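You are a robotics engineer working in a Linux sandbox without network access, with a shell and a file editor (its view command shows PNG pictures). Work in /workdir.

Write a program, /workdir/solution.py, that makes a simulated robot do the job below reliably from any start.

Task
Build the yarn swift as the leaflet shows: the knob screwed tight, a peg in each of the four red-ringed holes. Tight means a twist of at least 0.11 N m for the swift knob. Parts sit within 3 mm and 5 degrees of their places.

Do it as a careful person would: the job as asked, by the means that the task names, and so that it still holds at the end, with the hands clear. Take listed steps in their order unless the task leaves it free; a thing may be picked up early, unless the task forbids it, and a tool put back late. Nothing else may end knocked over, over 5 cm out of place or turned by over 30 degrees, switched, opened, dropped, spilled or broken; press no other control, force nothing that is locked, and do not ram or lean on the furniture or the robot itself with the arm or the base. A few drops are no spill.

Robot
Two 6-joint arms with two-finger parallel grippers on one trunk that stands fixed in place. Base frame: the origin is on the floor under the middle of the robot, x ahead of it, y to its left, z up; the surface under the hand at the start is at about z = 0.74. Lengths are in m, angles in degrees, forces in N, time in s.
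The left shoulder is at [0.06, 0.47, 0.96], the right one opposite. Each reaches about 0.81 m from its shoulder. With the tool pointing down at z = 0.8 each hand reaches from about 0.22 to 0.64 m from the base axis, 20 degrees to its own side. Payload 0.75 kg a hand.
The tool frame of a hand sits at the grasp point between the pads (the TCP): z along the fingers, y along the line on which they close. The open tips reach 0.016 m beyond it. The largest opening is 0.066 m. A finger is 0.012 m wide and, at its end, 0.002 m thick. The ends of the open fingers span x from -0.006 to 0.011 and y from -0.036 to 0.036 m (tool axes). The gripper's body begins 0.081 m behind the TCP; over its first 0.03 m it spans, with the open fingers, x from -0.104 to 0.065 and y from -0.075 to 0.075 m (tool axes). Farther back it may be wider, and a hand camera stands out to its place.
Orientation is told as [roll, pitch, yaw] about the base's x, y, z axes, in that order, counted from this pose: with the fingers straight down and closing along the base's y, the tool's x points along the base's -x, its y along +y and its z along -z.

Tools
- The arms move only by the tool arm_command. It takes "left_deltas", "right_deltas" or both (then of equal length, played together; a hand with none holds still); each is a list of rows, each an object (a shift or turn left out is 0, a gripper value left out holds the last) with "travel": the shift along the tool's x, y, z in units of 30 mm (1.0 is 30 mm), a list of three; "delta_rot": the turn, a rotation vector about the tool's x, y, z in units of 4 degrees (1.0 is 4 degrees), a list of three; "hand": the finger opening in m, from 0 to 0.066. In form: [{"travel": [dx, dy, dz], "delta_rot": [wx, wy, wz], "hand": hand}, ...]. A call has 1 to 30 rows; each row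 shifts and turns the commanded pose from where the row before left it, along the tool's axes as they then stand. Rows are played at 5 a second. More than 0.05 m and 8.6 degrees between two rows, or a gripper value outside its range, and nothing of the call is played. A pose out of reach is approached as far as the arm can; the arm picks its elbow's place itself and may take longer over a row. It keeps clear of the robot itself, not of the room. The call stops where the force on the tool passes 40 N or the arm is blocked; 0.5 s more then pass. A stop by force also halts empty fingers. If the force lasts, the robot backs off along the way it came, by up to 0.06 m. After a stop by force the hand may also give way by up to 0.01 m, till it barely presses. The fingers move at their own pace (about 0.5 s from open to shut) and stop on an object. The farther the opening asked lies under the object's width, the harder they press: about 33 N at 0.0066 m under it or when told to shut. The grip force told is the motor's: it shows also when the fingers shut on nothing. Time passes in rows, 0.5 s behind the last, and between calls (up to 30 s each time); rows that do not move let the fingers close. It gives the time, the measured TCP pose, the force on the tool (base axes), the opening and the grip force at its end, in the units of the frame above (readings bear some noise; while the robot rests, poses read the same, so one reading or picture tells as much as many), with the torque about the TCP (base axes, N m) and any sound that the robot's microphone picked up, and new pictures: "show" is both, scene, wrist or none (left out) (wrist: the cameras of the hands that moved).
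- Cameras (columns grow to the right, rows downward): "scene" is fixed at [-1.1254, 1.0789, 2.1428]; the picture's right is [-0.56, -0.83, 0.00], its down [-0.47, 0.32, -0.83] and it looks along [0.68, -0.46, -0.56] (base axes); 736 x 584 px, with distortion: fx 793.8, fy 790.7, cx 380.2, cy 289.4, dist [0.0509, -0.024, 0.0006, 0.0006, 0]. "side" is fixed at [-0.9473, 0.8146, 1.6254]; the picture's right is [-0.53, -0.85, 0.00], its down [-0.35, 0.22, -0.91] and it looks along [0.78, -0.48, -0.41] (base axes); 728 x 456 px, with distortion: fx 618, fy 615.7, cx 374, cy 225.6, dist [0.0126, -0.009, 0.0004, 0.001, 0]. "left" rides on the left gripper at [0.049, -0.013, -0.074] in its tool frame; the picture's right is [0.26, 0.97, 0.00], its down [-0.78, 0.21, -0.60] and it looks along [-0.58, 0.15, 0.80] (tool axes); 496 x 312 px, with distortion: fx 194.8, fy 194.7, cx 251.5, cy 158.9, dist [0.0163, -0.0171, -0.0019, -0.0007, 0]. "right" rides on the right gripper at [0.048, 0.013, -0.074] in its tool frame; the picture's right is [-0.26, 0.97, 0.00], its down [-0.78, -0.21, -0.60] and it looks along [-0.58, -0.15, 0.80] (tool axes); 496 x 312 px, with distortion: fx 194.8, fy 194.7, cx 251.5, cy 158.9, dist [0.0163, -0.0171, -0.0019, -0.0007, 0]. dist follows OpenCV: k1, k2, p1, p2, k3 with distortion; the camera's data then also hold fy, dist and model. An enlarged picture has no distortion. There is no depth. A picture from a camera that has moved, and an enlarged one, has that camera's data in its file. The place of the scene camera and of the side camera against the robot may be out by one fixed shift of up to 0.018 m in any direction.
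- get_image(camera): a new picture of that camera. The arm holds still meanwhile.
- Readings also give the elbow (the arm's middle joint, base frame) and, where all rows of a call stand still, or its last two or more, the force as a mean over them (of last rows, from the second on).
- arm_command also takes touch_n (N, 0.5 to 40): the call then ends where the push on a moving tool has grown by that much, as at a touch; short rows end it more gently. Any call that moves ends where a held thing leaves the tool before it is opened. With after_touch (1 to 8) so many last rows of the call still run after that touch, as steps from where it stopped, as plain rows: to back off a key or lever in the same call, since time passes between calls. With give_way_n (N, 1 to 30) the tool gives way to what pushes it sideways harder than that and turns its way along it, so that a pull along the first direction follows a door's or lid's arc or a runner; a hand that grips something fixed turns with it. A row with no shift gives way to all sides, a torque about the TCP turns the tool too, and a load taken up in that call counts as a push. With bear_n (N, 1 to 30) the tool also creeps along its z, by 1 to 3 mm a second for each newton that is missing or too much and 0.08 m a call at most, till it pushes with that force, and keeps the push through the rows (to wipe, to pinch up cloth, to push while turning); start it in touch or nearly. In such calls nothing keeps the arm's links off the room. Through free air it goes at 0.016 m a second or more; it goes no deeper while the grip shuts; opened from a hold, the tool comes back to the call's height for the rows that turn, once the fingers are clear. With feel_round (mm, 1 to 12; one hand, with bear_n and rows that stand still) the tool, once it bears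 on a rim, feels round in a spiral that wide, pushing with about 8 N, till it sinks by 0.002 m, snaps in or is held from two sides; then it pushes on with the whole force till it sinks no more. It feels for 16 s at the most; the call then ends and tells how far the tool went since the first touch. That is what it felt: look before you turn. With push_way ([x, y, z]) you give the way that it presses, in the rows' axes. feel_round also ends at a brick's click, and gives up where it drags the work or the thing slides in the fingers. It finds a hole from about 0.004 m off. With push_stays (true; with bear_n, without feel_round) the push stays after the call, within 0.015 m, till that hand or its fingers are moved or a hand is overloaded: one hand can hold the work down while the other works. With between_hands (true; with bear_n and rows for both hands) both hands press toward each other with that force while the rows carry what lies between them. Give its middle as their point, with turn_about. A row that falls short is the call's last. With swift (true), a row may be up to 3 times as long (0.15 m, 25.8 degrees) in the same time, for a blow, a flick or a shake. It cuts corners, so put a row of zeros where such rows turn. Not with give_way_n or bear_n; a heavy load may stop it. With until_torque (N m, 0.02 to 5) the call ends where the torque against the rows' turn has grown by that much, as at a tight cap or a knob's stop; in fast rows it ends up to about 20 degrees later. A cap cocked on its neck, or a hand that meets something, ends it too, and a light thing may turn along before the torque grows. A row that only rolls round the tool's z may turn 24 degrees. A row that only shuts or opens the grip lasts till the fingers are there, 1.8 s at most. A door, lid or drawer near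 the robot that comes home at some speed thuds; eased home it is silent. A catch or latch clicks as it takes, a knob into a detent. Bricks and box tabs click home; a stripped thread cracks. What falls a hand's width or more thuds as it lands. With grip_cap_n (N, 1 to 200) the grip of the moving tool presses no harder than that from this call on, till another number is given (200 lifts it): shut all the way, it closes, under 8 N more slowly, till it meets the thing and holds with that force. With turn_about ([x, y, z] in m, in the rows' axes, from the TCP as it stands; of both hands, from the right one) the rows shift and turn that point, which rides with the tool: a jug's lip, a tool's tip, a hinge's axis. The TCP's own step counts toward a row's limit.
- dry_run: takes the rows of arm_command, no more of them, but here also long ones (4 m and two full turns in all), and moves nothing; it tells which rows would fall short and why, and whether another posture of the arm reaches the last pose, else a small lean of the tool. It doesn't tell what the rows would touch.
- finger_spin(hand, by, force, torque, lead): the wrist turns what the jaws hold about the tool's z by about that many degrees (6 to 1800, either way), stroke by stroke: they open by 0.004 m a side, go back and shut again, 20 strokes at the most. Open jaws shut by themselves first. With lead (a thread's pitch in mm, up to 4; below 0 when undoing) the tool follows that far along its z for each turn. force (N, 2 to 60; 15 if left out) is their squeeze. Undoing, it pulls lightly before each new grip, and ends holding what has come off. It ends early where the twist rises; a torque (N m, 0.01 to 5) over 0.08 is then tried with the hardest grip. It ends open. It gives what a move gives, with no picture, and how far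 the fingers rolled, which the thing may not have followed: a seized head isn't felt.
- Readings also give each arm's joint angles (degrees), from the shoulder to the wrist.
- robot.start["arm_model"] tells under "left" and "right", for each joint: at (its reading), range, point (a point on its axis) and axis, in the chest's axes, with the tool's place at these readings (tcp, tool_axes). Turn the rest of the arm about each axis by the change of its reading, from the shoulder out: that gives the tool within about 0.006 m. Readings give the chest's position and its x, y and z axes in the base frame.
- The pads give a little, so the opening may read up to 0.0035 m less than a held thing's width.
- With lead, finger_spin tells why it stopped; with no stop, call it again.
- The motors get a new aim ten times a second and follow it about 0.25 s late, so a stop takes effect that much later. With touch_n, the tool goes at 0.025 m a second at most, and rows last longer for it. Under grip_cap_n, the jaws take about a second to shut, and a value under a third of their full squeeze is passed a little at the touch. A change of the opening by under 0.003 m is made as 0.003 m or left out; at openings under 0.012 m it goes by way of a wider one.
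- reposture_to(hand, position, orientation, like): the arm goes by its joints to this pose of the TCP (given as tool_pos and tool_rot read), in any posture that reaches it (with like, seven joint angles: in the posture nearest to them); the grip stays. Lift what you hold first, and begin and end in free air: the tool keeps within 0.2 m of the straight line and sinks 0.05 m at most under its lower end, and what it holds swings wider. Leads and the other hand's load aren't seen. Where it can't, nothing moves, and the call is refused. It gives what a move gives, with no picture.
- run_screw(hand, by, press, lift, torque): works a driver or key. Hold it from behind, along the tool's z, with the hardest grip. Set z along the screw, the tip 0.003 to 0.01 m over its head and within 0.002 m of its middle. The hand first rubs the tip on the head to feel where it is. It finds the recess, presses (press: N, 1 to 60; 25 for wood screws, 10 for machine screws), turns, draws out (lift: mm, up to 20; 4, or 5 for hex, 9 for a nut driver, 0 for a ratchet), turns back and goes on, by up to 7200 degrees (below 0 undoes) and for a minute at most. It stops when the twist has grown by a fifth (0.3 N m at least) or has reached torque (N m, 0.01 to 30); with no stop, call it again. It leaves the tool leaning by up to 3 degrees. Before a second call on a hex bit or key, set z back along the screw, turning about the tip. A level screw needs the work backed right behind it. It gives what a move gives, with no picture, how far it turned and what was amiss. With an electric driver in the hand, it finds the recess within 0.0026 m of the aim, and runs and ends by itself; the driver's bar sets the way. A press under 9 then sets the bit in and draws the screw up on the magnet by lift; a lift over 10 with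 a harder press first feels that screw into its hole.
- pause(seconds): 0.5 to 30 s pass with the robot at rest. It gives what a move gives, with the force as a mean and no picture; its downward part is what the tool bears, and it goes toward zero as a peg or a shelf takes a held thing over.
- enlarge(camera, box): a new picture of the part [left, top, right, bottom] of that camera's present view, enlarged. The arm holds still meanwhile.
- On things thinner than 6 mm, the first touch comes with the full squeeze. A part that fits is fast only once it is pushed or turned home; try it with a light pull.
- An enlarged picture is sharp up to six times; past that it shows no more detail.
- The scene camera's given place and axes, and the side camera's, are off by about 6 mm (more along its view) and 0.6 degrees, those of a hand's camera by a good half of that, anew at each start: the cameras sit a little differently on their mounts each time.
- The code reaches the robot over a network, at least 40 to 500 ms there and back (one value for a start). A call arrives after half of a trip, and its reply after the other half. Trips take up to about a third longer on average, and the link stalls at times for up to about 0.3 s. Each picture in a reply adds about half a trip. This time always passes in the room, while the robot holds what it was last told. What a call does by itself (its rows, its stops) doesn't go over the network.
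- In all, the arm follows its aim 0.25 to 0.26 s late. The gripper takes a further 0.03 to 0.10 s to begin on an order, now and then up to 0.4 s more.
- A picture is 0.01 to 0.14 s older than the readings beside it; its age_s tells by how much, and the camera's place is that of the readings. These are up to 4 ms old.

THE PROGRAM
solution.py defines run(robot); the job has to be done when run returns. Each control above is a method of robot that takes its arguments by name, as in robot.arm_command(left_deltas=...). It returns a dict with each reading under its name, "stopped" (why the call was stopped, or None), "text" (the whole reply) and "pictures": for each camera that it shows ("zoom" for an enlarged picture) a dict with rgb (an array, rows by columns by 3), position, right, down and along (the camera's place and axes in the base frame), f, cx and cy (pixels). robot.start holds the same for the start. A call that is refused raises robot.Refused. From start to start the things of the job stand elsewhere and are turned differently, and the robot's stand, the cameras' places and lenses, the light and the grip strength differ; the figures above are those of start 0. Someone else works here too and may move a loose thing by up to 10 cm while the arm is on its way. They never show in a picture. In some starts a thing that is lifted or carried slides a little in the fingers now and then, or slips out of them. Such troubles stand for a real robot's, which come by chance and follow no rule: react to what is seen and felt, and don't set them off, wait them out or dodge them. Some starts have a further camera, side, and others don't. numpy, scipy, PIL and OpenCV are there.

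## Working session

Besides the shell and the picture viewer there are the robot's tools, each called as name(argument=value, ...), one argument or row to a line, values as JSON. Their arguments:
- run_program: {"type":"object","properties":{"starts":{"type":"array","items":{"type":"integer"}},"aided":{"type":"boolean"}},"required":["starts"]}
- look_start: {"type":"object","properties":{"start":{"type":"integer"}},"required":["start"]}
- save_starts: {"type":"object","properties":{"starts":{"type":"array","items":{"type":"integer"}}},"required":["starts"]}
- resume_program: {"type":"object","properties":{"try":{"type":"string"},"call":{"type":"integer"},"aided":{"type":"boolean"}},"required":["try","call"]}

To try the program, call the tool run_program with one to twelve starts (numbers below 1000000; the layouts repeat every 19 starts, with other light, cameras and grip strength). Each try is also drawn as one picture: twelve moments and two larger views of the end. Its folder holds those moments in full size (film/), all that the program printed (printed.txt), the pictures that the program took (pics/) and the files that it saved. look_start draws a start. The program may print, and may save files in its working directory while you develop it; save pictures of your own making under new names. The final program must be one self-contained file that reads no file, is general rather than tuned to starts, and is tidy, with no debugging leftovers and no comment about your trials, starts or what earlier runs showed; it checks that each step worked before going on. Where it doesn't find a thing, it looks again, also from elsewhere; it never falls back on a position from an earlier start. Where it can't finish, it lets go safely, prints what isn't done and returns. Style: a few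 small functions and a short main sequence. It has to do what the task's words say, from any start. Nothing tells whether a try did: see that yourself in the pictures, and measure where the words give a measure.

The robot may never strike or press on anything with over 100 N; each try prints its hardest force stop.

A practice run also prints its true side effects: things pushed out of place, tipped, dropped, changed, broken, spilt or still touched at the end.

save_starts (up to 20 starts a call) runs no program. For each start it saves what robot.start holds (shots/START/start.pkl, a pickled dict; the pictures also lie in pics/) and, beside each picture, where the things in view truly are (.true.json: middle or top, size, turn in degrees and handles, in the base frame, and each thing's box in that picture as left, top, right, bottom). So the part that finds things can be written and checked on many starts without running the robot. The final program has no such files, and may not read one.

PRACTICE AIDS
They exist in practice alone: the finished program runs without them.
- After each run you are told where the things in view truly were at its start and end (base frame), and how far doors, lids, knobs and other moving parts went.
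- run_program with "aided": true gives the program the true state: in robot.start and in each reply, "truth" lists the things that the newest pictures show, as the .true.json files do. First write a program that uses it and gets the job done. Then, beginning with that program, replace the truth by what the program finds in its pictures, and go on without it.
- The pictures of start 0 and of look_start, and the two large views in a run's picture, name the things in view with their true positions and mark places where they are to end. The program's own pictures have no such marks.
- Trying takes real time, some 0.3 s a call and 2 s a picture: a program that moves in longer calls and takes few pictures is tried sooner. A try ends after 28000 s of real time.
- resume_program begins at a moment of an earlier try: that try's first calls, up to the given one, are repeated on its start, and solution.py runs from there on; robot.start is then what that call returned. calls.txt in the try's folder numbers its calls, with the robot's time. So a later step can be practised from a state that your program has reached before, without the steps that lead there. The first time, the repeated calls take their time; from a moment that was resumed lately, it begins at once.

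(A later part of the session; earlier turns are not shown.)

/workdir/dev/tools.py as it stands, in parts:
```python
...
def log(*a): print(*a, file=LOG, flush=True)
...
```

run_program(
  starts=[38,40,41,42,43,45,46,49,50,53,55,56],
)

```text
start 38: the program ran to its end; ended at 1557 s after 847 calls; force stops 0; side effects: none; picture: runs/022_start38/film.png
truly, at the start (base frame, m): swift foot middle [0.417, 0.089, 0.775], turned -92.0 degrees; bearing collar middle [0.508, -0.151, 0.75], turned -64.0 degrees; pale swift arm middle [0.531, 0.39, 0.754], turned 10.0 degrees; dark swift arm middle [0.52, 0.455, 0.754], turned 10.0 degrees; yarn peg middle [0.381, -0.359, 0.803], turned -86.0 degrees; yarn peg middle [0.441, -0.355, 0.803], turned -86.0 degrees; yarn peg middle [0.501, -0.351, 0.803], turned -86.0 degrees; yarn peg middle [0.561, -0.347, 0.803], turned -86.0 degrees; swift knob middle [0.408, -0.162, 0.751], turned 153.0 degrees; peg tray middle [0.469, -0.318, 0.752], turned -86.0 degrees
truly, at the end (base frame, m): swift foot middle [0.426, -0.025, 0.775], turned -131.0 degrees; bearing collar middle [0.427, -0.025, 0.772], turned 127.0 degrees; pale swift arm middle [0.426, -0.025, 0.79], turned 48.0 degrees; dark swift arm middle [0.426, -0.025, 0.79], turned -43.0 degrees; yarn peg middle [0.537, -0.127, 0.837], turned -7.0 degrees; yarn peg middle [0.527, 0.086, 0.837], turned 84.0 degrees; yarn peg middle [0.316, 0.076, 0.837], turned 171.0 degrees; yarn peg middle [0.326, -0.136, 0.837], turned -127.0 degrees; swift knob middle [0.426, -0.025, 0.811], turned -147.0 degrees; pink napkin middle [0.405, 0.781, 0.76], its own corners [[0.402, 0.769, 0.74], [0.391, 0.727, 0.741], [0.465, 0.724, 0.741], [0.428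, 0.856, 0.741]], 20% lying open; long tray middle [0.525, 0.425, 0.745], turned -80.0 degrees; peg tray middle [0.471, -0.317, 0.752], turned -86.0 degrees; yellow napkin middle [0.595, 0.738, 0.754], its own corners [[0.655, 0.829, 0.752], [0.606, 0.774, 0.741], [0.524, 0.628, 0.742], [0.568, 0.803, 0.741]], 29% lying open
Trouble: the foot has gone out of sight.
Trouble: the foot is not where it was.

start 40: the program ran to its end; ended at 783 s after 386 calls; force stops 0; side effects: none; picture: runs/022_start40/film.png
truly, at the start (base frame, m): swift foot middle [0.507, 0.005, 0.775], turned -70.0 degrees; bearing collar middle [0.513, -0.29, 0.75], turned 127.0 degrees; pale swift arm middle [0.589, 0.271, 0.754], turned -5.0 degrees; dark swift arm middle [0.595, 0.336, 0.754], turned -5.0 degrees; yarn peg middle [0.437, -0.479, 0.803], turned -82.0 degrees; yarn peg middle [0.496, -0.47, 0.803], turned -82.0 degrees; yarn peg middle [0.556, -0.461, 0.803], turned -82.0 degrees; yarn peg middle [0.615, -0.453, 0.803], turned -82.0 degrees; swift knob middle [0.446, -0.288, 0.751], turned -78.0 degrees; peg tray middle [0.521, -0.431, 0.752], turned -82.0 degrees; long tray middle [0.592, 0.303, 0.745], turned -95.0 degrees
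truly, at the end (base frame, m): swift foot middle [0.418, -0.034, 0.775], turned -37.0 degrees; bearing collar middle [0.418, -0.034, 0.772], turned 158.0 degrees; pale swift arm middle [0.419, -0.035, 0.79], turned -11.0 degrees; dark swift arm middle [0.405, 0.311, 0.764], turned -15.0 degrees; yarn peg middle [0.437, -0.479, 0.803], turned -82.0 degrees; yarn peg middle [0.496, -0.47, 0.803], turned -82.0 degrees; yarn peg middle [0.556, -0.461, 0.803], turned -82.0 degrees; yarn peg middle [0.615, -0.453, 0.803], turned -82.0 degrees; swift knob middle [0.446, -0.288, 0.751], turned -78.0 degrees; pink napkin middle [0.455, 0.681, 0.76], its own corners [[0.452, 0.669, 0.74], [0.441, 0.627, 0.741], [0.515, 0.624, 0.741], [0.478, 0.756, 0.741]], 20% lying open; peg tray middle [0.521, -0.431, 0.752], turned -82.0 degrees; yellow napkin middle [0.645, 0.638, 0.754], its own corners [[0.705, 0.728, 0.752], [0.656, 0.674, 0.741], [0.574, 0.528, 0.742], [0.618, 0.703, 0.741]], 29% lying open
Trouble: the left arm stopped in row 8 (left hand): the held thing left the tool; the commanded pose is now the measured one.
Trouble: the left arm stopped in row 4 (left hand): the held thing left the tool; the commanded pose is now the measured one.
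Trouble: the fingers have missed.
Trouble: the fingers have missed.
Trouble: the dark arm is not where it was.
Not done: dark arm, joint, knob, peg 1, peg 2, peg 3, peg 4

start 41: the program ran to its end; ended at 1280 s after 800 calls; force stops 0; side effects: none; picture: runs/022_start41/film.png
truly, at the start (base frame, m): swift foot middle [0.477, 0.052, 0.775], turned 68.0 degrees; bearing collar middle [0.489, -0.165, 0.75], turned 176.0 degrees; pale swift arm middle [0.533, 0.367, 0.754], turned 1.0 degrees; dark swift arm middle [0.532, 0.433, 0.754], turned 1.0 degrees; yarn peg middle [0.366, -0.358, 0.803], turned -85.0 degrees; yarn peg middle [0.426, -0.353, 0.803], turned -85.0 degrees; yarn peg middle [0.486, -0.348, 0.803], turned -85.0 degrees; yarn peg middle [0.545, -0.343, 0.803], turned -85.0 degrees; swift knob middle [0.463, -0.288, 0.757], turned -100.0 degrees; peg tray middle [0.453, -0.316, 0.752], turned -85.0 degrees
truly, at the end (base frame, m): swift foot middle [0.418, -0.031, 0.775], turned 7.0 degrees; bearing collar middle [0.418, -0.031, 0.772], turned 0.0 degrees; pale swift arm middle [0.418, -0.031, 0.79], turned 6.0 degrees; dark swift arm middle [0.418, -0.031, 0.79], turned -83.0 degrees; yarn peg middle [0.437, -0.18, 0.837], turned -48.0 degrees; yarn peg middle [0.567, -0.016, 0.837], turned 43.0 degrees; yarn peg middle [0.399, 0.118, 0.837], turned 130.0 degrees; yarn peg middle [0.268, -0.046, 0.837], turned -174.0 degrees; swift knob middle [0.418, -0.031, 0.811], turned -8.0 degrees; pink napkin middle [0.405, 0.781, 0.76], its own corners [[0.402, 0.769, 0.74], [0.391, 0.727, 0.741], [0.465, 0.724, 0.741], [0.428, 0.856, 0.741]], 20% lying open; peg tray middle [0.458, -0.314, 0.752], turned -85.0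 degrees; long tray middle [0.533, 0.4, 0.745], turned -89.0 degrees; yellow napkin middle [0.595, 0.738, 0.754], its own corners [[0.655, 0.829, 0.752], [0.606, 0.774, 0.741], [0.524, 0.628, 0.742], [0.568, 0.803, 0.741]], 29% lying open

start 42: the program ran to its end; ended at 386 s after 204 calls; force stops 0; side effects: none; picture: runs/022_start42/film.png
truly, at the start (base frame, m): swift foot middle [0.53, 0.079, 0.775], turned 148.0 degrees; bearing collar middle [0.58, -0.159, 0.75], turned 157.0 degrees; pale swift arm middle [0.595, 0.382, 0.754], turned -1.0 degrees; dark swift arm middle [0.596, 0.448, 0.754], turned -1.0 degrees; yarn peg middle [0.425, -0.327, 0.803], turned -91.0 degrees; yarn peg middle [0.485, -0.329, 0.803], turned -91.0 degrees; yarn peg middle [0.545, -0.33, 0.803], turned -91.0 degrees; yarn peg middle [0.605, -0.331, 0.803], turned -91.0 degrees; swift knob middle [0.559, -0.239, 0.757], turned 164.0 degrees; peg tray middle [0.516, -0.294, 0.752], turned -91.0 degrees
truly, at the end (base frame, m): swift foot middle [0.416, -0.031, 0.775], turned 146.0 degrees; bearing collar middle [0.644, -0.157, 0.75], turned 161.0 degrees; pale swift arm middle [0.595, 0.382, 0.754], turned -1.0 degrees; dark swift arm middle [0.596, 0.448, 0.754], turned -1.0 degrees; yarn peg middle [0.425, -0.327, 0.803], turned -91.0 degrees; yarn peg middle [0.485, -0.329, 0.803], turned -91.0 degrees; yarn peg middle [0.545, -0.33, 0.803], turned -91.0 degrees; yarn peg middle [0.605, -0.331, 0.803], turned -91.0 degrees; swift knob middle [0.559, -0.239, 0.757], turned 164.0 degrees; pink napkin middle [0.455, 0.781, 0.76], its own corners [[0.452, 0.769, 0.74], [0.441, 0.727, 0.741], [0.515, 0.724, 0.741], [0.478, 0.856, 0.741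]], 20% lying open; long tray middle [0.596, 0.415, 0.745], turned -91.0 degrees; peg tray middle [0.516, -0.294, 0.752], turned -91.0 degrees
Trouble: the fingers have missed.
Trouble: the right arm cannot reach [ 0.64 -0.16  0.82].
Trouble: the right arm cannot reach [ 0.64 -0.16  0.82].
Trouble: the right arm cannot reach [ 0.64 -0.16  0.82].
Not done: collar, pale arm, dark arm, joint, knob, peg 1, peg 2, peg 3, peg 4

start 43: the program ran to its end; ended at 1490 s after 786 calls; force stops 0; side effects: none; picture: runs/022_start43/film.png
truly, at the start (base frame, m): swift foot middle [0.555, 0.07, 0.775], turned 28.0 degrees; bearing collar middle [0.571, -0.178, 0.75], turned 149.0 degrees; pale swift arm middle [0.598, 0.345, 0.754], turned 0.0 degrees; dark swift arm middle [0.598, 0.411, 0.754], turned 0.0 degrees; yarn peg middle [0.421, -0.393, 0.803], turned -82.0 degrees; yarn peg middle [0.48, -0.385, 0.803], turned -82.0 degrees; yarn peg middle [0.54, -0.377, 0.803], turned -82.0 degrees; yarn peg middle [0.599, -0.369, 0.803], turned -82.0 degrees; swift knob middle [0.479, -0.176, 0.751], turned 71.0 degrees; peg tray middle [0.505, -0.346, 0.752], turned -82.0 degrees
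truly, at the end (base frame, m): swift foot middle [0.418, -0.028, 0.775], turned 25.0 degrees; bearing collar middle [0.418, -0.028, 0.772], turned -69.0 degrees; pale swift arm middle [0.418, -0.028, 0.79], turned 24.0 degrees; dark swift arm middle [0.418, -0.028, 0.79], turned -65.0 degrees; yarn peg middle [0.481, -0.164, 0.837], turned -27.0 degrees; yarn peg middle [0.555, 0.033, 0.837], turned 58.0 degrees; yarn peg middle [0.355, 0.108, 0.837], turned 148.0 degrees; yarn peg middle [0.281, -0.089, 0.837], turned -163.0 degrees; swift knob middle [0.418, -0.028, 0.811], turned 63.0 degrees; pink napkin middle [0.455, 0.781, 0.76], its own corners [[0.452, 0.769, 0.74], [0.441, 0.727, 0.741], [0.515, 0.724, 0.741], [0.478, 0.856, 0.741]], 20% lying open; peg tray middle [0.508, -0.346, 0.752], turned -82.0 degrees; long tray middle [0.598, 0.378, 0.745], turned -90.0 degrees

start 45: the program ran to its end; ended at 956 s after 596 calls; force stops 0; side effects: none; picture: runs/022_start45/film.png
truly, at the start (base frame, m): swift foot middle [0.349, 0.111, 0.775], turned -53.0 degrees; bearing collar middle [0.394, -0.277, 0.756], turned -44.0 degrees; pale swift arm middle [0.429, 0.39, 0.754], turned 3.0 degrees; dark swift arm middle [0.425, 0.456, 0.754], turned 3.0 degrees; yarn peg middle [0.289, -0.381, 0.803], turned -84.0 degrees; yarn peg middle [0.349, -0.374, 0.803], turned -84.0 degrees; yarn peg middle [0.409, -0.368, 0.803], turned -84.0 degrees; yarn peg middle [0.468, -0.361, 0.803], turned -84.0 degrees; swift knob middle [0.321, -0.16, 0.751], turned 101.0 degrees; peg tray middle [0.375, -0.336, 0.752], turned -84.0 degrees
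truly, at the end (base frame, m): swift foot middle [0.407, -0.026, 0.775], turned 175.0 degrees; bearing collar middle [0.407, -0.026, 0.772], turned 112.0 degrees; pale swift arm middle [0.407, -0.026, 0.79], turned 175.0 degrees; dark swift arm middle [0.407, -0.026, 0.79], turned 84.0 degrees; yarn peg middle [0.391, -0.175, 0.837], turned -61.0 degrees; yarn peg middle [0.353, -0.373, 0.803], turned -83.0 degrees; yarn peg middle [0.412, -0.367, 0.803], turned -83.0 degrees; yarn peg middle [0.472, -0.36, 0.803], turned -83.0 degrees; swift knob middle [0.407, -0.026, 0.811], turned -44.0 degrees; long tray middle [0.427, 0.423, 0.745], turned -87.0 degrees; pink napkin middle [0.305, 0.781, 0.76], its own corners [[0.302, 0.769, 0.74], [0.291, 0.728, 0.741], [0.365, 0.724, 0.741], [0.328, 0.856, 0.741]], 20% lying open; peg tray middle [0.379, -0.335, 0.752], turned -83.0 degrees; yellow napkin middle [0.495, 0.738, 0.754], its own corners [[0.555, 0.829, 0.752], [0.506, 0.774, 0.741], [0.424, 0.628, 0.742], [0.468, 0.803, 0.741]], 29% lying open
Trouble: the right arm cannot reach [ 0.53 -0.04  0.84].
Trouble: the right arm cannot reach [ 0.53 -0.03  0.84].
Trouble: the right arm cannot reach [ 0.53 -0.04  0.84].
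Trouble: the right arm cannot reach [ 0.53 -0.04  0.84].
Not done: peg 2, peg 3, peg 4

start 46: the program ran to its end; ended at 1584 s after 833 calls; force stops 0; side effects: none; picture: runs/022_start46/film.png
truly, at the start (base frame, m): swift foot middle [0.383, 0.044, 0.775], turned -79.0 degrees; bearing collar middle [0.432, -0.414, 0.756], turned -145.0 degrees; pale swift arm middle [0.495, 0.274, 0.754], turned 0.0 degrees; dark swift arm middle [0.495, 0.34, 0.754], turned 0.0 degrees; yarn peg middle [0.339, -0.483, 0.803], turned -84.0 degrees; yarn peg middle [0.399, -0.477, 0.803], turned -84.0 degrees; yarn peg middle [0.458, -0.472, 0.803], turned -84.0 degrees; yarn peg middle [0.518, -0.466, 0.803], turned -84.0 degrees; swift knob middle [0.475, -0.304, 0.751], turned -76.0 degrees; peg tray middle [0.425, -0.44, 0.752], turned -84.0 degrees
truly, at the end (base frame, m): swift foot middle [0.413, -0.028, 0.775], turned -48.0 degrees; bearing collar middle [0.414, -0.028, 0.772], turned 86.0 degrees; pale swift arm middle [0.413, -0.028, 0.79], turned 41.0 degrees; dark swift arm middle [0.413, -0.028, 0.79], turned -48.0 degrees; yarn peg middle [0.513, -0.14, 0.837], turned -14.0 degrees; yarn peg middle [0.526, 0.071, 0.837], turned 74.0 degrees; yarn peg middle [0.313, 0.084, 0.837], turned 135.0 degrees; yarn peg middle [0.3, -0.126, 0.837], turned -150.0 degrees; swift knob middle [0.413, -0.028, 0.811], turned -122.0 degrees; pink napkin middle [0.355, 0.681, 0.76], its own corners [[0.352, 0.669, 0.74], [0.341, 0.628, 0.741], [0.415, 0.624, 0.741], [0.378, 0.756, 0.741]], 20% lying open; peg tray middle [0.431, -0.439, 0.752], turned -84.0 degrees; yellow napkin middle [0.544, 0.638, 0.754], its own corners [[0.605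, 0.729, 0.752], [0.556, 0.674, 0.741], [0.474, 0.529, 0.742], [0.518, 0.703, 0.741]], 29% lying open; long tray middle [0.495, 0.305, 0.745], turned -90.0 degrees

start 49: the program ran to its end; ended at 1210 s after 719 calls; force stops 0; side effects: none; picture: runs/022_start49/film.png
truly, at the start (base frame, m): swift foot middle [0.439, 0.066, 0.775], turned 76.0 degrees; bearing collar middle [0.335, -0.347, 0.756], turned -47.0 degrees; pale swift arm middle [0.48, 0.311, 0.754], turned 1.0 degrees; dark swift arm middle [0.478, 0.377, 0.754], turned 1.0 degrees; yarn peg middle [0.316, -0.403, 0.803], turned -99.0 degrees; yarn peg middle [0.375, -0.413, 0.803], turned -99.0 degrees; yarn peg middle [0.434, -0.423, 0.803], turned -99.0 degrees; yarn peg middle [0.494, -0.433, 0.803], turned -99.0 degrees; swift knob middle [0.324, -0.211, 0.751], turned 174.0 degrees; peg tray middle [0.411, -0.383, 0.752], turned -99.0 degrees
truly, at the end (base frame, m): swift foot middle [0.426, -0.033, 0.775], turned -94.0 degrees; bearing collar middle [0.426, -0.033, 0.772], turned -32.0 degrees; pale swift arm middle [0.427, -0.033, 0.79], turned 175.0 degrees; dark swift arm middle [0.427, -0.033, 0.79], turned 86.0 degrees; yarn peg middle [0.277, -0.02, 0.837], turned -152.0 degrees; yarn peg middle [0.416, -0.182, 0.837], turned -57.0 degrees; yarn peg middle [0.438, -0.422, 0.803], turned -100.0 degrees; yarn peg middle [0.497, -0.432, 0.803], turned -100.0 degrees; swift knob middle [0.426, -0.033, 0.811], turned 38.0 degrees; pink napkin middle [0.355, 0.731, 0.76], its own corners [[0.352, 0.719, 0.74], [0.341, 0.678, 0.741], [0.415, 0.674, 0.741], [0.378, 0.806, 0.741]], 20% lying open; peg tray middle [0.414, -0.382, 0.752], turned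 -99.0 degrees; yellow napkin middle [0.545, 0.688, 0.754], its own corners [[0.605, 0.779, 0.752], [0.556, 0.724, 0.741], [0.474, 0.578, 0.742], [0.518, 0.753, 0.741]], 29% lying open; long tray middle [0.479, 0.344, 0.745], turned -89.0 degrees
Trouble: the right arm cannot reach [ 0.54 -0.04  0.84].
Trouble: the right arm cannot reach [ 0.54 -0.04  0.84].
Trouble: the right arm cannot reach [ 0.54 -0.04  0.84].
Trouble: the right arm cannot reach [ 0.54 -0.04  0.84].
Trouble: the right arm cannot reach [ 0.54 -0.04  0.84].
Not done: peg 3, peg 4

start 50: the program ran to its end; ended at 1656 s after 882 calls; force stops 0; side effects: none; picture: runs/022_start50/film.png
truly, at the start (base frame, m): swift foot middle [0.424, -0.012, 0.775], turned -54.0 degrees; bearing collar middle [0.415, -0.248, 0.75], turned -120.0 degrees; pale swift arm middle [0.484, 0.353, 0.754], turned 6.0 degrees; dark swift arm middle [0.478, 0.418, 0.754], turned 6.0 degrees; yarn peg middle [0.32, -0.424, 0.803], turned -94.0 degrees; yarn peg middle [0.379, -0.429, 0.803], turned -94.0 degrees; yarn peg middle [0.439, -0.433, 0.803], turned -94.0 degrees; yarn peg middle [0.499, -0.437, 0.803], turned -94.0 degrees; swift knob middle [0.325, -0.346, 0.757], turned -66.0 degrees; peg tray middle [0.412, -0.396, 0.752], turned -94.0 degrees; long tray middle [0.481, 0.385, 0.745], turned -84.0 degrees
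truly, at the end (base frame, m): swift foot middle [0.411, -0.03, 0.775], turned -36.0 degrees; bearing collar middle [0.411, -0.029, 0.772], turned 109.0 degrees; pale swift arm middle [0.41, -0.03, 0.79], turned 145.0 degrees; dark swift arm middle [0.41, -0.03, 0.79], turned 53.0 degrees; yarn peg middle [0.5, 0.091, 0.837], turned 87.0 degrees; yarn peg middle [0.287, 0.056, 0.837], turned -176.0 degrees; yarn peg middle [0.443, -0.432, 0.803], turned -94.0 degrees; yarn peg middle [0.503, -0.437, 0.803], turned -94.0 degrees; swift knob middle [0.411, -0.03, 0.811], turned -55.0 degrees; pink napkin middle [0.355, 0.731, 0.76], its own corners [[0.352, 0.719, 0.74], [0.341, 0.678, 0.741], [0.415, 0.674, 0.741], [0.378, 0.806, 0.741]], 20% lying open; peg tray middle [0.416, -0.395, 0.752], turned -94.0 degrees; long tray middle [0.481, 0.386, 0.745], turned -84.0 degrees; yellow napkin middle [0.544, 0.688, 0.754], its own corners [[0.605, 0.779, 0.752], [0.556, 0.724, 0.741], [0.474, 0.579, 0.742], [0.518, 0.753, 0.741]], 29% lying open
Trouble: the fingers have missed.
Trouble: the foot is not where it was.
Trouble: the foot is not where it was.
Trouble: the foot is not where it was.
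Trouble: the foot is not where it was.
Not done: peg 3, peg 4

start 53: the program ran to its end; ended at 1426 s after 811 calls; force stops 0; side effects: none; picture: runs/022_start53/film.png
truly, at the start (base frame, m): swift foot middle [0.521, 0.031, 0.775], turned 170.0 degrees; bearing collar middle [0.395, -0.243, 0.75], turned 74.0 degrees; pale swift arm middle [0.521, 0.35, 0.754], turned -2.0 degrees; dark swift arm middle [0.524, 0.416, 0.754], turned -2.0 degrees; yarn peg middle [0.372, -0.431, 0.803], turned -90.0 degrees; yarn peg middle [0.432, -0.431, 0.803], turned -90.0 degrees; yarn peg middle [0.492, -0.431, 0.803], turned -90.0 degrees; yarn peg middle [0.552, -0.431, 0.803], turned -90.0 degrees; swift knob middle [0.452, -0.251, 0.751], turned 66.0 degrees; peg tray middle [0.461, -0.396, 0.752], turned -90.0 degrees
truly, at the end (base frame, m): swift foot middle [0.421, -0.024, 0.775], turned 136.0 degrees; bearing collar middle [0.421, -0.024, 0.772], turned -153.0 degrees; pale swift arm middle [0.421, -0.024, 0.79], turned -134.0 degrees; dark swift arm middle [0.421, -0.024, 0.79], turned 137.0 degrees; yarn peg middle [0.531, -0.126, 0.837], turned 1.0 degrees; yarn peg middle [0.525, 0.084, 0.837], turned 87.0 degrees; yarn peg middle [0.311, 0.078, 0.837], turned 172.0 degrees; yarn peg middle [0.316, -0.132, 0.837], turned -139.0 degrees; swift knob middle [0.421, -0.024, 0.811], turned 118.0 degrees; pink napkin middle [0.405, 0.731, 0.76], its own corners [[0.402, 0.719, 0.74], [0.391, 0.678, 0.741], [0.465, 0.674, 0.741], [0.428, 0.806, 0.741]], 20% lying open; peg tray middle [0.463, -0.395, 0.752], turned -90.0 degrees; long tray middle [0.522, 0.382, 0.745], turned -92.0 degrees; yellow napkin middle [0.594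, 0.688, 0.754], its own corners [[0.655, 0.779, 0.752], [0.606, 0.724, 0.741], [0.524, 0.579, 0.742], [0.568, 0.753, 0.741]], 29% lying open

start 55: the program ran to its end; ended at 765 s after 433 calls; force stops 0; side effects: none; picture: runs/022_start55/film.png
truly, at the start (base frame, m): swift foot middle [0.467, -0.004, 0.775], turned 86.0 degrees; bearing collar middle [0.446, -0.324, 0.756], turned 29.0 degrees; pale swift arm middle [0.497, 0.375, 0.754], turned 10.0 degrees; dark swift arm middle [0.486, 0.44, 0.754], turned 10.0 degrees; yarn peg middle [0.33, -0.389, 0.803], turned -81.0 degrees; yarn peg middle [0.389, -0.379, 0.803], turned -81.0 degrees; yarn peg middle [0.449, -0.369, 0.803], turned -81.0 degrees; yarn peg middle [0.508, -0.359, 0.803], turned -81.0 degrees; swift knob middle [0.303, -0.317, 0.757], turned 26.0 degrees; peg tray middle [0.413, -0.339, 0.752], turned -81.0 degrees
truly, at the end (base frame, m): swift foot middle [0.41, -0.031, 0.775], turned 57.0 degrees; bearing collar middle [0.411, -0.031, 0.772], turned 150.0 degrees; pale swift arm middle [0.41, -0.031, 0.79], turned -11.0 degrees; dark swift arm middle [0.41, -0.03, 0.79], turned -101.0 degrees; yarn peg middle [0.33, -0.389, 0.803], turned -80.0 degrees; yarn peg middle [0.389, -0.379, 0.803], turned -81.0 degrees; yarn peg middle [0.449, -0.369, 0.803], turned -81.0 degrees; yarn peg middle [0.508, -0.359, 0.803], turned -81.0 degrees; swift knob middle [0.303, -0.317, 0.757], turned 26.0 degrees; pink napkin middle [0.355, 0.781, 0.76], its own corners [[0.352, 0.769, 0.74], [0.341, 0.728, 0.741], [0.415, 0.724, 0.741], [0.378, 0.856, 0.741]], 20% lying open; peg tray middle [0.413, -0.339, 0.752], turned -81.0 degrees; long tray middle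 [0.492, 0.408, 0.745], turned -80.0 degrees; yellow napkin middle [0.545, 0.738, 0.754], its own corners [[0.605, 0.829, 0.752], [0.556, 0.774, 0.741], [0.474, 0.628, 0.742], [0.518, 0.803, 0.741]], 29% lying open
Trouble: something is in the way of the fingers.
Trouble: something is in the way of the fingers.
Trouble: something is in the way of the fingers.
Trouble: something is in the way of the fingers.
Not done: knob, peg 1, peg 2, peg 3, peg 4

start 56: the program ran to its end; ended at 1273 s after 788 calls; force stops 0; side effects: none; picture: runs/022_start56/film.png
truly, at the start (base frame, m): swift foot middle [0.41, 0.1, 0.775], turned 33.0 degrees; bearing collar middle [0.408, -0.169, 0.75], turned -8.0 degrees; pale swift arm middle [0.431, 0.375, 0.754], turned 2.0 degrees; dark swift arm middle [0.429, 0.441, 0.754], turned 2.0 degrees; yarn peg middle [0.276, -0.372, 0.803], turned -83.0 degrees; yarn peg middle [0.335, -0.364, 0.803], turned -83.0 degrees; yarn peg middle [0.395, -0.356, 0.803], turned -83.0 degrees; yarn peg middle [0.454, -0.348, 0.803], turned -83.0 degrees; swift knob middle [0.338, -0.283, 0.757], turned 125.0 degrees; peg tray middle [0.36, -0.325, 0.752], turned -83.0 degrees; long tray middle [0.43, 0.408, 0.745], turned -88.0 degrees
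truly, at the end (base frame, m): swift foot middle [0.41, -0.03, 0.775], turned 26.0 degrees; bearing collar middle [0.411, -0.03, 0.772], turned -138.0 degrees; pale swift arm middle [0.41, -0.029, 0.79], turned 115.0 degrees; dark swift arm middle [0.41, -0.029, 0.79], turned 25.0 degrees; yarn peg middle [0.474, -0.165, 0.837], turned -24.0 degrees; yarn peg middle [0.546, 0.034, 0.837], turned 59.0 degrees; yarn peg middle [0.346, 0.106, 0.837], turned 149.0 degrees; yarn peg middle [0.274, -0.092, 0.837], turned -167.0 degrees; swift knob middle [0.41, -0.03, 0.811], turned -132.0 degrees; long tray middle [0.43, 0.408, 0.745], turned -88.0 degrees; pink napkin middle [0.305, 0.781, 0.76], its own corners [[0.302, 0.769, 0.74], [0.291, 0.728, 0.741], [0.365, 0.724, 0.741], [0.328, 0.856, 0.741]], 20% lying open; peg tray middle [0.372, -0.324, 0.752], turned -81.0 degrees; yellow napkin middle [0.495, 0.738, 0.754], its own corners [[0.555, 0.829, 0.752], [0.506, 0.774, 0.741], [0.424, 0.628, 0.742], [0.468, 0.803, 0.741]], 29% lying open
```

```bash
cd /workdir; cat > dev/sum.sh <<'EOF'
#!/bin/bash
# sum.sh run from to : the log without the per-move lines
awk "/== $2/,/== ${3:-zzz}/" /workdir/runs/$1/log.txt | grep -vE "^(   |foot [0-9]|stroke.*None)" | sed -e 's/tilt \[-\?0\. \+-\?0\.\]//' -e 's/  */ /g' | cut -c1-${W:-140}
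EOF
chmod +x dev/sum.sh; dev/sum.sh 022_start40 "pale arm"; echo; dev/sum.sh 022_start55 knob
```

```text
== pale arm 149.2 319.6 432
foot at 0.9 0.89 [414.9 -33.3 740. ] yaw -37.4 [ 0.2 -1.2 0. ]
find pale arm 0.83 [584.4 270.4 744. ] yaw -5.5 
lying pale arm 0.65 0.85 [583. 271.2 748.9] yaw -5.8 tilt [ 0.2 -0. ]
lying pale arm 0.61 0.83 [582.2 271.3 748.1] yaw -5.7 tilt [ 0.2 -0. ]
TROUBLE the left arm stopped in row 8 (left hand): the held thing left the tool; the commanded pose is now the measured one 384.8
foot at 0.93 0.93 [414.9 -33.3 740. ] yaw -37.4 tilt [ 0. -0.] [0. 0. 0.]
find pale arm 0.85 [584.2 268.4 744. ] yaw -6.0 
lying pale arm 0.65 0.84 [582.5 270.5 748.6] yaw -6.3 tilt [ 0.2 -0. ]
lying pale arm 0.61 0.83 [581.6 270.5 748.1] yaw -6.2 tilt [ 0.2 -0. ]
held pale arm 0.55 0.83 [ 1.18 -0.59 -1.7 ] [ 0.08 -0.06 -0.12] [-7.6 -0.6 23. ]
held pale arm 0.41 0.63 [ 1.02 -0. -2.31] [-0. 0.96 -0.08] [-7.9 -0.6 25.5]
foot at 0.6 0.61 [415.3 -33.4 740. ] yaw -37.4 [ 0.4 -0.1 0. ]
held pale arm 0.45 0.74 [-0.28 -0.04 0.43] [0.11 0.13 0.03] [-7.7 -0.6 25. ]
SEAT pale arm nudge 0 left 0.9 1.3 off [-1.15 -0.12] F 7.4
== dark arm 506.9 324.6 669
lying pale arm 0.55 0.6 [415.4 -34.1 782.1] yaw -11.4 tilt [ 0. -0.]
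foot at 0.86 0.86 [415.8 -33.5 740. ] yaw -37.4 [ 0.5 -0.1 0. ]
find dark arm 0.73 [590. 337.8 744. ] yaw -5.5 
lying dark arm 0.56 0.83 [592.6 336.9 744.9] yaw -5.8 tilt [ 0.1 -0. ]
lying dark arm 0.56 0.87 [591.8 336.8 744.8] yaw -5.8 tilt [ 0.1 -0. ]
held dark arm 0.5 0.87 [ 0.25 -0.33 -14.18] [-0.04 -0.24 -0.2 ] [-13.2 -0.3 39.8]
TROUBLE the left arm stopped in row 4 (left hand): the held thing left the tool; the commanded pose is now the measured one 579.9
lying pale arm 0.56 0.6 [415.3 -34.2 782.1] yaw -11.4 tilt [ 0. -0.]
foot at 0.84 0.84 [415.6 -33.6 740. ] yaw -37.4 [-0.2 -0.1 0. ]
find dark arm 0.61 [406.6 327.8 744. ] yaw -4.5 
lying dark arm 0.42 0.52 [421.5 323.3 743.5] yaw -5.9 tilt [ 0. -0.]
lying dark arm 0.41 0.51 [425. 325.7 743.4] yaw -6.1 
TROUBLE the fingers have missed 657.6
lying pale arm 0.55 0.61 [415.3 -34.1 782.2] yaw -11.4 tilt [ 0. -0.]
foot at 0.85 0.84 [415.7 -33.4 740. ] yaw -37.3 [0.1 0.2 0. ]
find dark arm 0.7 [398.4 315.5 744. ] yaw -14.0 
lying dark arm 0.4 0.54 [419. 310.3 742.6] yaw -15.1 tilt [ 0. -0.]
lying dark arm 0.38 0.5 [438. 307.2 740.6] yaw -15.2 
TROUBLE the fingers have missed 731.1
lying pale arm 0.56 0.6 [415.1 -33.9 782.2] yaw -11.4 tilt [ 0. -0.]
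foot at 0.87 0.87 [415.7 -33.4 740. ] yaw -37.3 [0. 0. 0.]
find dark arm 0.66 [398.5 307.4 744. ] yaw -15.5 
lying dark arm 0.41 0.56 [417.9 303.8 742.6] yaw -16.0 
lying dark arm 0.39 0.48 [436.2 300.3 741.1] yaw -16.1 
TROUBLE the dark arm is not where it was 771.3
END 950

== knob 481.8 545.8 762
lying swift 0.66 0.65 [416.1 -29.5 781.6] yaw -11.6 tilt [-0.1 0. ]
foot at 0.48 0.48 [416.6 -30.1 740. ] yaw 56.1 [ 0.5 -0.6 0. ]
find knob 0.82 [ 310. -317. 744.] yaw -0.0 
lying knob 0.89 0.88 [ 309.1 -317.9 745.1] yaw 0.1 
tray 0.68 0.89 [ 419.6 -338.5 740.3] yaw 9.1 
grip [ 309.1 -317.9 767.6] yaw 31.4 0.0
lying knob 0.86 0.77 [ 308.2 -317.3 745.5] yaw 31.4 
TROUBLE something is in the way of the fingers 587.0
lying swift 0.64 0.63 [416.5 -29.7 781.5] yaw -11.6 
foot at 0.44 0.44 [416.9 -30.4 740. ] yaw 56.1 [ 0.4 -0.7 0. ]
find knob 0.84 [ 310. -317. 744.] yaw -0.0 
lying knob 0.91 0.89 [ 309.4 -317.7 744.2] yaw 0.0 
tray 0.7 0.84 [ 419.5 -338.8 740.3] yaw 9.1 
grip [ 309.4 -317.7 766.7] yaw 31.4 0.0
lying knob 0.86 0.69 [ 307.8 -317.5 745.7] yaw 31.4 
TROUBLE something is in the way of the fingers 639.0
lying swift 0.65 0.66 [416.3 -29.4 781.3] yaw -11.6 
foot at 0.45 0.45 [416.8 -30.2 740. ] yaw 56.1 [ 0.5 -0.8 0. ]
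find knob 0.81 [ 310. -317. 744.] yaw -0.0 
lying knob 0.91 0.86 [ 308.5 -317.8 745.5] yaw -0.0 
tray 0.72 0.88 [ 419.5 -339. 740.3] yaw 9.1 
grip [ 308.5 -317.8 768. ] yaw 31.5 0.0
lying knob 0.84 0.75 [ 308.2 -317.7 745.7] yaw 31.6 
TROUBLE something is in the way of the fingers 696.7
lying swift 0.64 0.67 [416.4 -29.7 781.2] yaw -11.6 
foot at 0.45 0.45 [416.8 -30.3 740. ] yaw 56.0 [ 0.4 -0.6 0. ]
find knob 0.84 [ 310. -317. 744.] yaw -0.0 
lying knob 0.89 0.88 [ 309.3 -317.5 744.1] yaw -0.0 
tray 0.7 0.87 [ 419.6 -338.5 740.3] yaw 9.1 
grip [ 309.3 -317.5 766.6] yaw 31.5 -0.0
lying knob 0.87 0.7 [ 308.2 -317.4 745.6] yaw 31.5 
TROUBLE something is in the way of the fingers 754.5
END 1015
```

```bash
cd /workdir && python3 - <<'EOF'
import re,glob,numpy as np
for f in sorted(glob.glob('runs/02[12]_start*/log.txt')+glob.glob('runs/01[67]_start*/log.txt')):
    out=[]; prev=''; n=0
    for l in open(f):
        if l.startswith('held'):
            a=re.findall(r'\[(.*?)\]',l); d=np.array(a[0].split(),float); r=np.array(a[1].split(),float)
            name=l.split()[1]; n+=1
            if np.abs(d).max()>2.5 and phase!='seat': out.append(f'{name}/{phase}:{d.round(0).astype(int).tolist()}{round(r[1]):+d}'.replace(' ',''))
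            phase='carry' if phase=='lift' else 'seat' if phase=='carry' else 'carry'
        elif l.startswith(('grip','find','racked')): phase='lift'
        elif 'left the tool' in l and 'TROUBLE' in l: out.append('OUT/'+phase)
    print(f[5:-8].replace('start',''),n,' '.join(out))
EOF
```

```text
016_0 28 pale/carry:[-1,0,-3]+2 dark/carry:[-2,0,-4]+4 knob/carry:[6,-1,-6]+0 peg/carry:[-3,0,1]+3 peg/carry:[-1,0,-3]+3 peg/carry:[-8,1,1]+3 peg/carry:[-6,0,1]+3
016_14 21 dark/lift:[3,2,-2]+0 dark/carry:[3,1,-2]+0 dark/carry:[3,1,-3]+0 dark/lift:[-5,-1,6]+0
017_1 24 
017_14 24 knob/lift:[1,3,0]+0
017_16 11 
017_18 8 collar/lift:[0,1,-14]+0 pale/carry:[-9,0,0]-1
017_2 7 pale/carry:[-1,0,-8]+8 OUT/carry
017_3 20 dark/lift:[7,1,4]+1 dark/carry:[-2,1,-3]-1 dark/carry:[-6,0,0]-1
017_5 13 pale/carry:[0,0,-4]+3 dark/carry:[0,0,-4]+3 peg/lift:[8,0,-5]+0
017_9 10 collar/lift:[3,1,-5]+0 collar/lift:[1,-3,-2]+0
021_23 13 dark/carry:[0,0,-4]+3
021_25 24 
021_26 8 
021_27 9 
021_28 24 dark/lift:[-4,0,1]+0 dark/carry:[3,0,-2]+0
021_29 24 
021_30 13 dark/carry:[2,0,-6]+4
021_31 13 
021_32 26 
021_34 13 pale/carry:[1,0,-4]+1 dark/carry:[-4,0,0]+0
021_35 24 
021_36 13 dark/carry:[-1,0,-4]+3
022_38 24 pale/carry:[1,0,-3]+1 dark/carry:[0,0,-3]+1
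022_40 7 OUT/lift dark/lift:[0,0,-14]+0 OUT/carry
022_41 24 
022_42 0 
022_43 24 pale/carry:[0,0,-7]+4
022_45 15 
022_46 24 
022_49 18 dark/lift:[-3,0,2]+0 dark/carry:[3,0,-2]+0
022_50 20 dark/lift:[-3,1,2]+0 dark/carry:[4,0,-2]-1 knob/lift:[-1,0,3]+0 peg/carry:[7,0,-1]+0
022_53 24 dark/lift:[-5,-1,2]+1 dark/carry:[4,0,-2]-1
022_55 9 
022_56 24 pale/lift:[0,0,-3]+0
```

```bash
cd /workdir && grep -B7 -A1 -E "left the tool.*[0-9]$|held dark" runs/022_start40/log.txt | cut -c1-175 | sed 's/  */ /g'; grep -h "grip_force" runs/022_start40/calls.txt | head -3; ls runs/022_start40 runs/022_start40/film | head -30; sed -n '300,304p' runs/022_start40/calls.txt | cut -c1-300
```

```text
 l 1 372.7 at [564.5 273.3 775.8] yaw -5.9 tilt [-16.3 1.6] lag [-5.6 1.4 -5.8] [-0. -0.2 -0.7 -0.4 -0.1 0.5] F [-3.9, 1.1, 2.2] open 0.0435 
 l 1 374.2 at [565.3 273. 774.9] yaw -5.9 tilt [-16.5 1.7] lag [-4.8 1.1 -4.7] [ 0. -0.1 -0.7 -0.4 -0. 0.7] F [-1.4, 0.8, 1.6] open 0.0435 
 l 1 375.7 at [565.1 273.1 772.1] yaw -5.9 tilt [-16.4 1.7] lag [-5. 1.2 -5.5] [ 0. -0.2 -0.7 -0.5 -0. 0.7] F [-2.8, 1.1, 1.7] open 0.0435 
 l 1 377.2 at [565. 272.9 769.9] yaw -5.9 tilt [-16.4 1.7] lag [-5.2 1. -5.7] [-0. -0.2 -0.7 -0.5 -0. 0.7] F [-1.5, 0.3, 2.8] open 0.0435 
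 l 1 378.6 at [565.4 272.9 767.8] yaw -6.0 tilt [-16.4 1.8] lag [-4.8 1. -5.8] [ 0. -0.3 -0.5 -0.6 -0.1 0.8] F [-1.9, 1.1, 2.1] open 0.0435 
 l 0 380.1 at [565. 273.6 767. ] yaw -5.6 tilt [-16.3 1.5] lag [-5.1 1.7 -6.6] [-0. -0.4 -0.6 -0.2 -0.2 0.2] F [-3.8, 1.0, 3.6] open 0.0276 
 l 1 381.7 at [564.7 273.4 768.2] yaw -5.6 tilt [-16.1 1.4] lag [-10.1 3.9 -21.2] [-0. -1.8 -0.6 -0.2 -0.3 0.2] F [0.5, 0.2, -4.0] open 0.0276 
TROUBLE the left arm stopped in row 8 (left hand): the held thing left the tool; the commanded pose is now the measured one 384.8
 l 0 386.3 at [566.2 272.8 800.1] yaw -5.6 tilt [-16. 1.5] lag [-0.4 0.4 -0.2] [ 0. -0. 0. -0.1 -0.2 0.1] F [0.4, 1.1, -1.4] open 0.015 
--
 l 1 563.2 at [566.4 338.5 766.7] yaw -5.8 tilt [-17. 1.9] lag [-3.2 0.7 -4.5] [-0. -0.3 -0.4 0. 0.1 -0.1] F [0.2, 0.1, 2.1] open 0.0435 
 l 1 564.7 at [566.5 338.5 764.8] yaw -5.9 tilt [-17. 2.] lag [-3.1 0.7 -4.4] [-0. -0.3 -0.4 -0. 0.1 -0.1] F [-1.6, 0.1, 3.7] open 0.0435 
 l 1 566.2 at [567.2 338.1 764.7] yaw -6.0 tilt [-17.3 2. ] lag [-2.4 0.3 -2.5] [-0. -0.1 -0.4 0.1 0.2 -0. ] F [-0.4, -0.9, 5.1] open 0.0435 
 l 1 567.7 at [567.3 338.1 764.6] yaw -6.0 tilt [-17.2 2. ] lag [-2.3 0.3 -0.6] [-0. 0.1 -0.3 -0. -0.2 0.1] F [-6.9, 1.8, 8.4] open 0.0435 
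 l 0 569.7 at [567.5 337.9 764.6] yaw -6.0 tilt [-17.1 2. ] lag [-2.1 0.1 -0.6] [-0.1 0.1 -0.1 -0.1 -0.4 0.1] F [-7.5, 1.6, 8.0] open 0.0274 
 l 1 571.2 at [567.4 338. 765. ] yaw -5.9 tilt [-17. 1.8] lag [-10.7 3. -21.2] [-0.1 -1.9 -0.8 0.4 0. -0.4] F [0.0, 0.0, -4.8] open 0.0274 
 l 6 573.7 at [568.4 336.9 797.3] yaw -6.0 tilt [-17. 1.9] lag [ -9.7 1.9 -24. ] [-0.1 -2.1 -0.9 0.2 0.4 -0.2] F [2.1, -1.1, -5.3] open 0.0272 
held dark arm 0.5 0.87 [ 0.25 -0.33 -14.18] [-0.04 -0.24 -0.2 ] [-13.2 -0.3 39.8]
 l 9 577.6 at [386.1 339. 820.3] yaw 0.1 tilt [-15.1 -0.8] lag [-3.9 2.1 -9.7] [ 0.1 -1.6 0.1 -0.3 -0.4 0.2] F [5.6, -1.8, -4.0] open 0.0272 
TROUBLE the left arm stopped in row 4 (left hand): the held thing left the tool; the commanded pose is now the measured one 579.9
 l 0 581.3 at [386.6 266.4 848.4] yaw -0.1 tilt [-16.1 -0.6] lag [0.7 0.6 0.2] [ 0. 0. -0. 0.4 0.1 -0.2] F [0.7, -0.1, 0.1] open 0.015 
runs/022_start40:
calls.txt
film
film.png
log.txt
pics
pics.pkl
printed.txt
rec.pkl
solution.py

runs/022_start40/film:
00_0s.png
01_44s.png
02_66s.png
03_105s.png
04_133s.png
05_190s.png
06_240s.png
07_340s.png
08_424s.png
09_588s.png
10_694s.png
11_783s.png
300 591.5 s reposture_to
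301 597.7 s arm_command
302 598.1 s get_image
303 606.2 s arm_command
304 606.7 s get_image
```

```bash
cd /workdir && W=120 dev/sum.sh 022_start50 "peg 1" | grep -vE "^(tray|ring|grip)" ; for s in 45 49 41 50 53; do grep -E "^(stroke|creep)" runs/022_start$s/log.txt | awk '/^stroke/{printf "%s/%s%s ", $(NF>16?10:NF-3),"",($0~/stopped/?"STOP":""); next}{printf "c%s ",$2}'; echo; done; grep -A1 -B3 "TROUBLE the foot is not" runs/022_start38/log.txt | cut -c1-140
```

```text
== peg 1 676.9 1077.6 1568
lying swift 0.7 0.67 [423.1 -16.5 782. ] yaw -9.5 tilt [0. 0.1]
foot at 0.58 0.58 [423.3 -17.3 740. ] yaw 52.6 [ 0.2 -0.8 0. ]
lying swift 0.66 0.67 [414.1 -29. 781.9] yaw -8.6 tilt [-0. 0.1]
foot at 0.5 0.5 [414.1 -29.3 740. ] yaw 53.4 [ 0. -0.3 0. ]
by -28.0
lying swift 0.67 0.45 [413.8 -29.6 781.9] yaw 51.7 tilt [-0.1 0. ]
foot at 0.49 0.49 [413.9 -29.8 740. ] yaw 53.8 [ 0.1 -0.2 0. ]
by 2.1
racked 0.47 0.39 [-0.82 -0.38]
held peg 0.53 0.74 [-0.14 0.52 -0.19] [-0.34 0. 0.01] [16.1 0.5 58.3]
held peg 0.53 0.64 [-0.66 -0.09 0.29] [-0.13 0. 0. ] [16.7 0.4 57.8]
held peg 0.52 0.52 [ 3.09 0.04 -4.36] [0.38 0. 0. ] [14.9 0.5 62.9]
SEAT peg 0 left 7.0 off [-8.43 0.94] F 6.8 [ 320.1 -147.5 797.8] yaw 51.7 
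held peg 0.49 0.47 [ 6.61 -0.04 -1.21] [ 0.24 -0. -0. ] [ 8.8 0.4 65.8]
held peg 0.52 0.42 [-4.58 -0.03 1.01] [-0.16 0. -0. ] [12.9 0.4 63.6]
SEAT peg -0.0015 left 0.0 off [-3.44 1.09] F 2.8 [ 319.4 -149.6 797.8] yaw 51.7 
== peg 2 676.9 1359.3 1912
lying swift 0.73 0.55 [414. -29.9 781.9] yaw -38.3 
foot at 0.4 0.4 [414. -30. 740.] yaw 53.9 [ 0. -0.1 0. ]
by -87.8
lying swift 0.72 0.43 [414.6 -32.1 781.8] yaw -36.2 
foot at 0.49 0.49 [415.3 -31. 740. ] yaw 53.9 [0.7 1.1 0. ]
by 0.1
racked 0.46 0.36 [ 0.07 -0.08]
held peg 0.55 0.72 [-0.58 0.74 -0.05] [0.2 0. 0. ] [15.6 0.7 58.1]
held peg 0.47 0.55 [-0.05 -0.32 0.13] [-0.25 0. 0. ] [15.6 0.4 58. ]
held peg 0.51 0.49 [-0.39 0.13 0.01] [0. 0. 0.01] [16. 0.6 57.9]
SEAT peg 0 left -0.7 off [-1.4 0.22] F 2.6 [ 321.7 -149.8 797.8] yaw 53.8 
== peg 3 676.9 1530.8 2087
lying swift 0.74 0.5 [415. -29. 781.8] yaw -127.0 
foot at 0.51 0.51 [414.3 -29.9 740. ] yaw 54.0 [-0.7 -0.9 0. ]
by -89.1
lying swift 0.65 0.45 [411.2 -33. 781.8] yaw -127.3 
foot at 0.15 0.15 [411.2 -33. 740. ] yaw 51.4 [0. 0. 0.]
TROUBLE the foot is not where it was 1592.0
lying swift 0.65 0.46 [411.3 -32.9 781.8] yaw -127.3 tilt [-0.1 -0. ]
foot at 0.13 0.13 [411.4 -32.8 740. ] yaw 51.7 [0.1 0.1 0. ]
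TROUBLE the foot is not where it was 1609.8
lying swift 0.64 0.46 [411. -33.1 781.8] yaw -127.3 
foot at 0.14 0.14 [411.1 -32.9 740. ] yaw 51.5 [0.1 0.2 0. ]
TROUBLE the foot is not where it was 1627.6
lying swift 0.65 0.44 [411.2 -33.3 781.8] yaw -127.4 
foot at 0.14 0.14 [411.3 -33.2 740. ] yaw 51.5 [0.1 0.1 0. ]
TROUBLE the foot is not where it was 1645.2
END 2211
0.07/ 0.05/ 0.06/ 0.06/ 0.08/ 0.06/ 0.04/ 0.07/ 0.06/ -0.13/STOP c0.21 
0.05/ 0.06/ 0.06/ 0.03/ 0.02/ 0.06/ 0.08/ 0.04/ 0.04/ -0.1/STOP c0.14 c0.19 c0.17 c0.22 
0.01/ 0.03/ 0.03/ 0.04/ 0.02/ 0.05/ 0.04/ 0.02/ 0.6/STOP c0.18 c0.23 
0.05/ 0.02/ 0.02/ 0.07/ -0.01/ 0.07/ 0.03/ 0.01/ 0.03/STOP c-0.02 c0.25 
0.04/ 0.05/ 0.07/ 0.03/ 0.0/ 0.01/ 0.03/ 0.01/ -0.14/STOP c0.14 c0.19 c0.14 c0.16 c0.16 c0.23 
   r 11 1301.4 at [ 367.   -61.7 1005.3] yaw 50.4 tilt [-1.2 -1.6] lag [ 0.2 -4.  -9.7] [ 0.3  0.1 -2.  -0.1  0.9  0. ] F [-6.1, -7.3, -2.6]
lying swift 0.67 0.43 [421.8 -27.7 781.8] yaw -131.1 tilt [-0. -0.]
foot at 0.16 0.16 [422.8 -26.4 740. ] yaw 48.0 tilt [0. 0.] [1.  1.3 0. ]
TROUBLE the foot is not where it was 1301.4
   r 0 1303.9 at [ 367.1  -61.4 1005.4] yaw 50.4 tilt [-1.2 -1.6] lag [ 0.3 -3.8 -9.6] [ 0.3  0.  -1.8 -0.1  0.8  0. ] F [-4.6, -6.3, -2.6] 
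```

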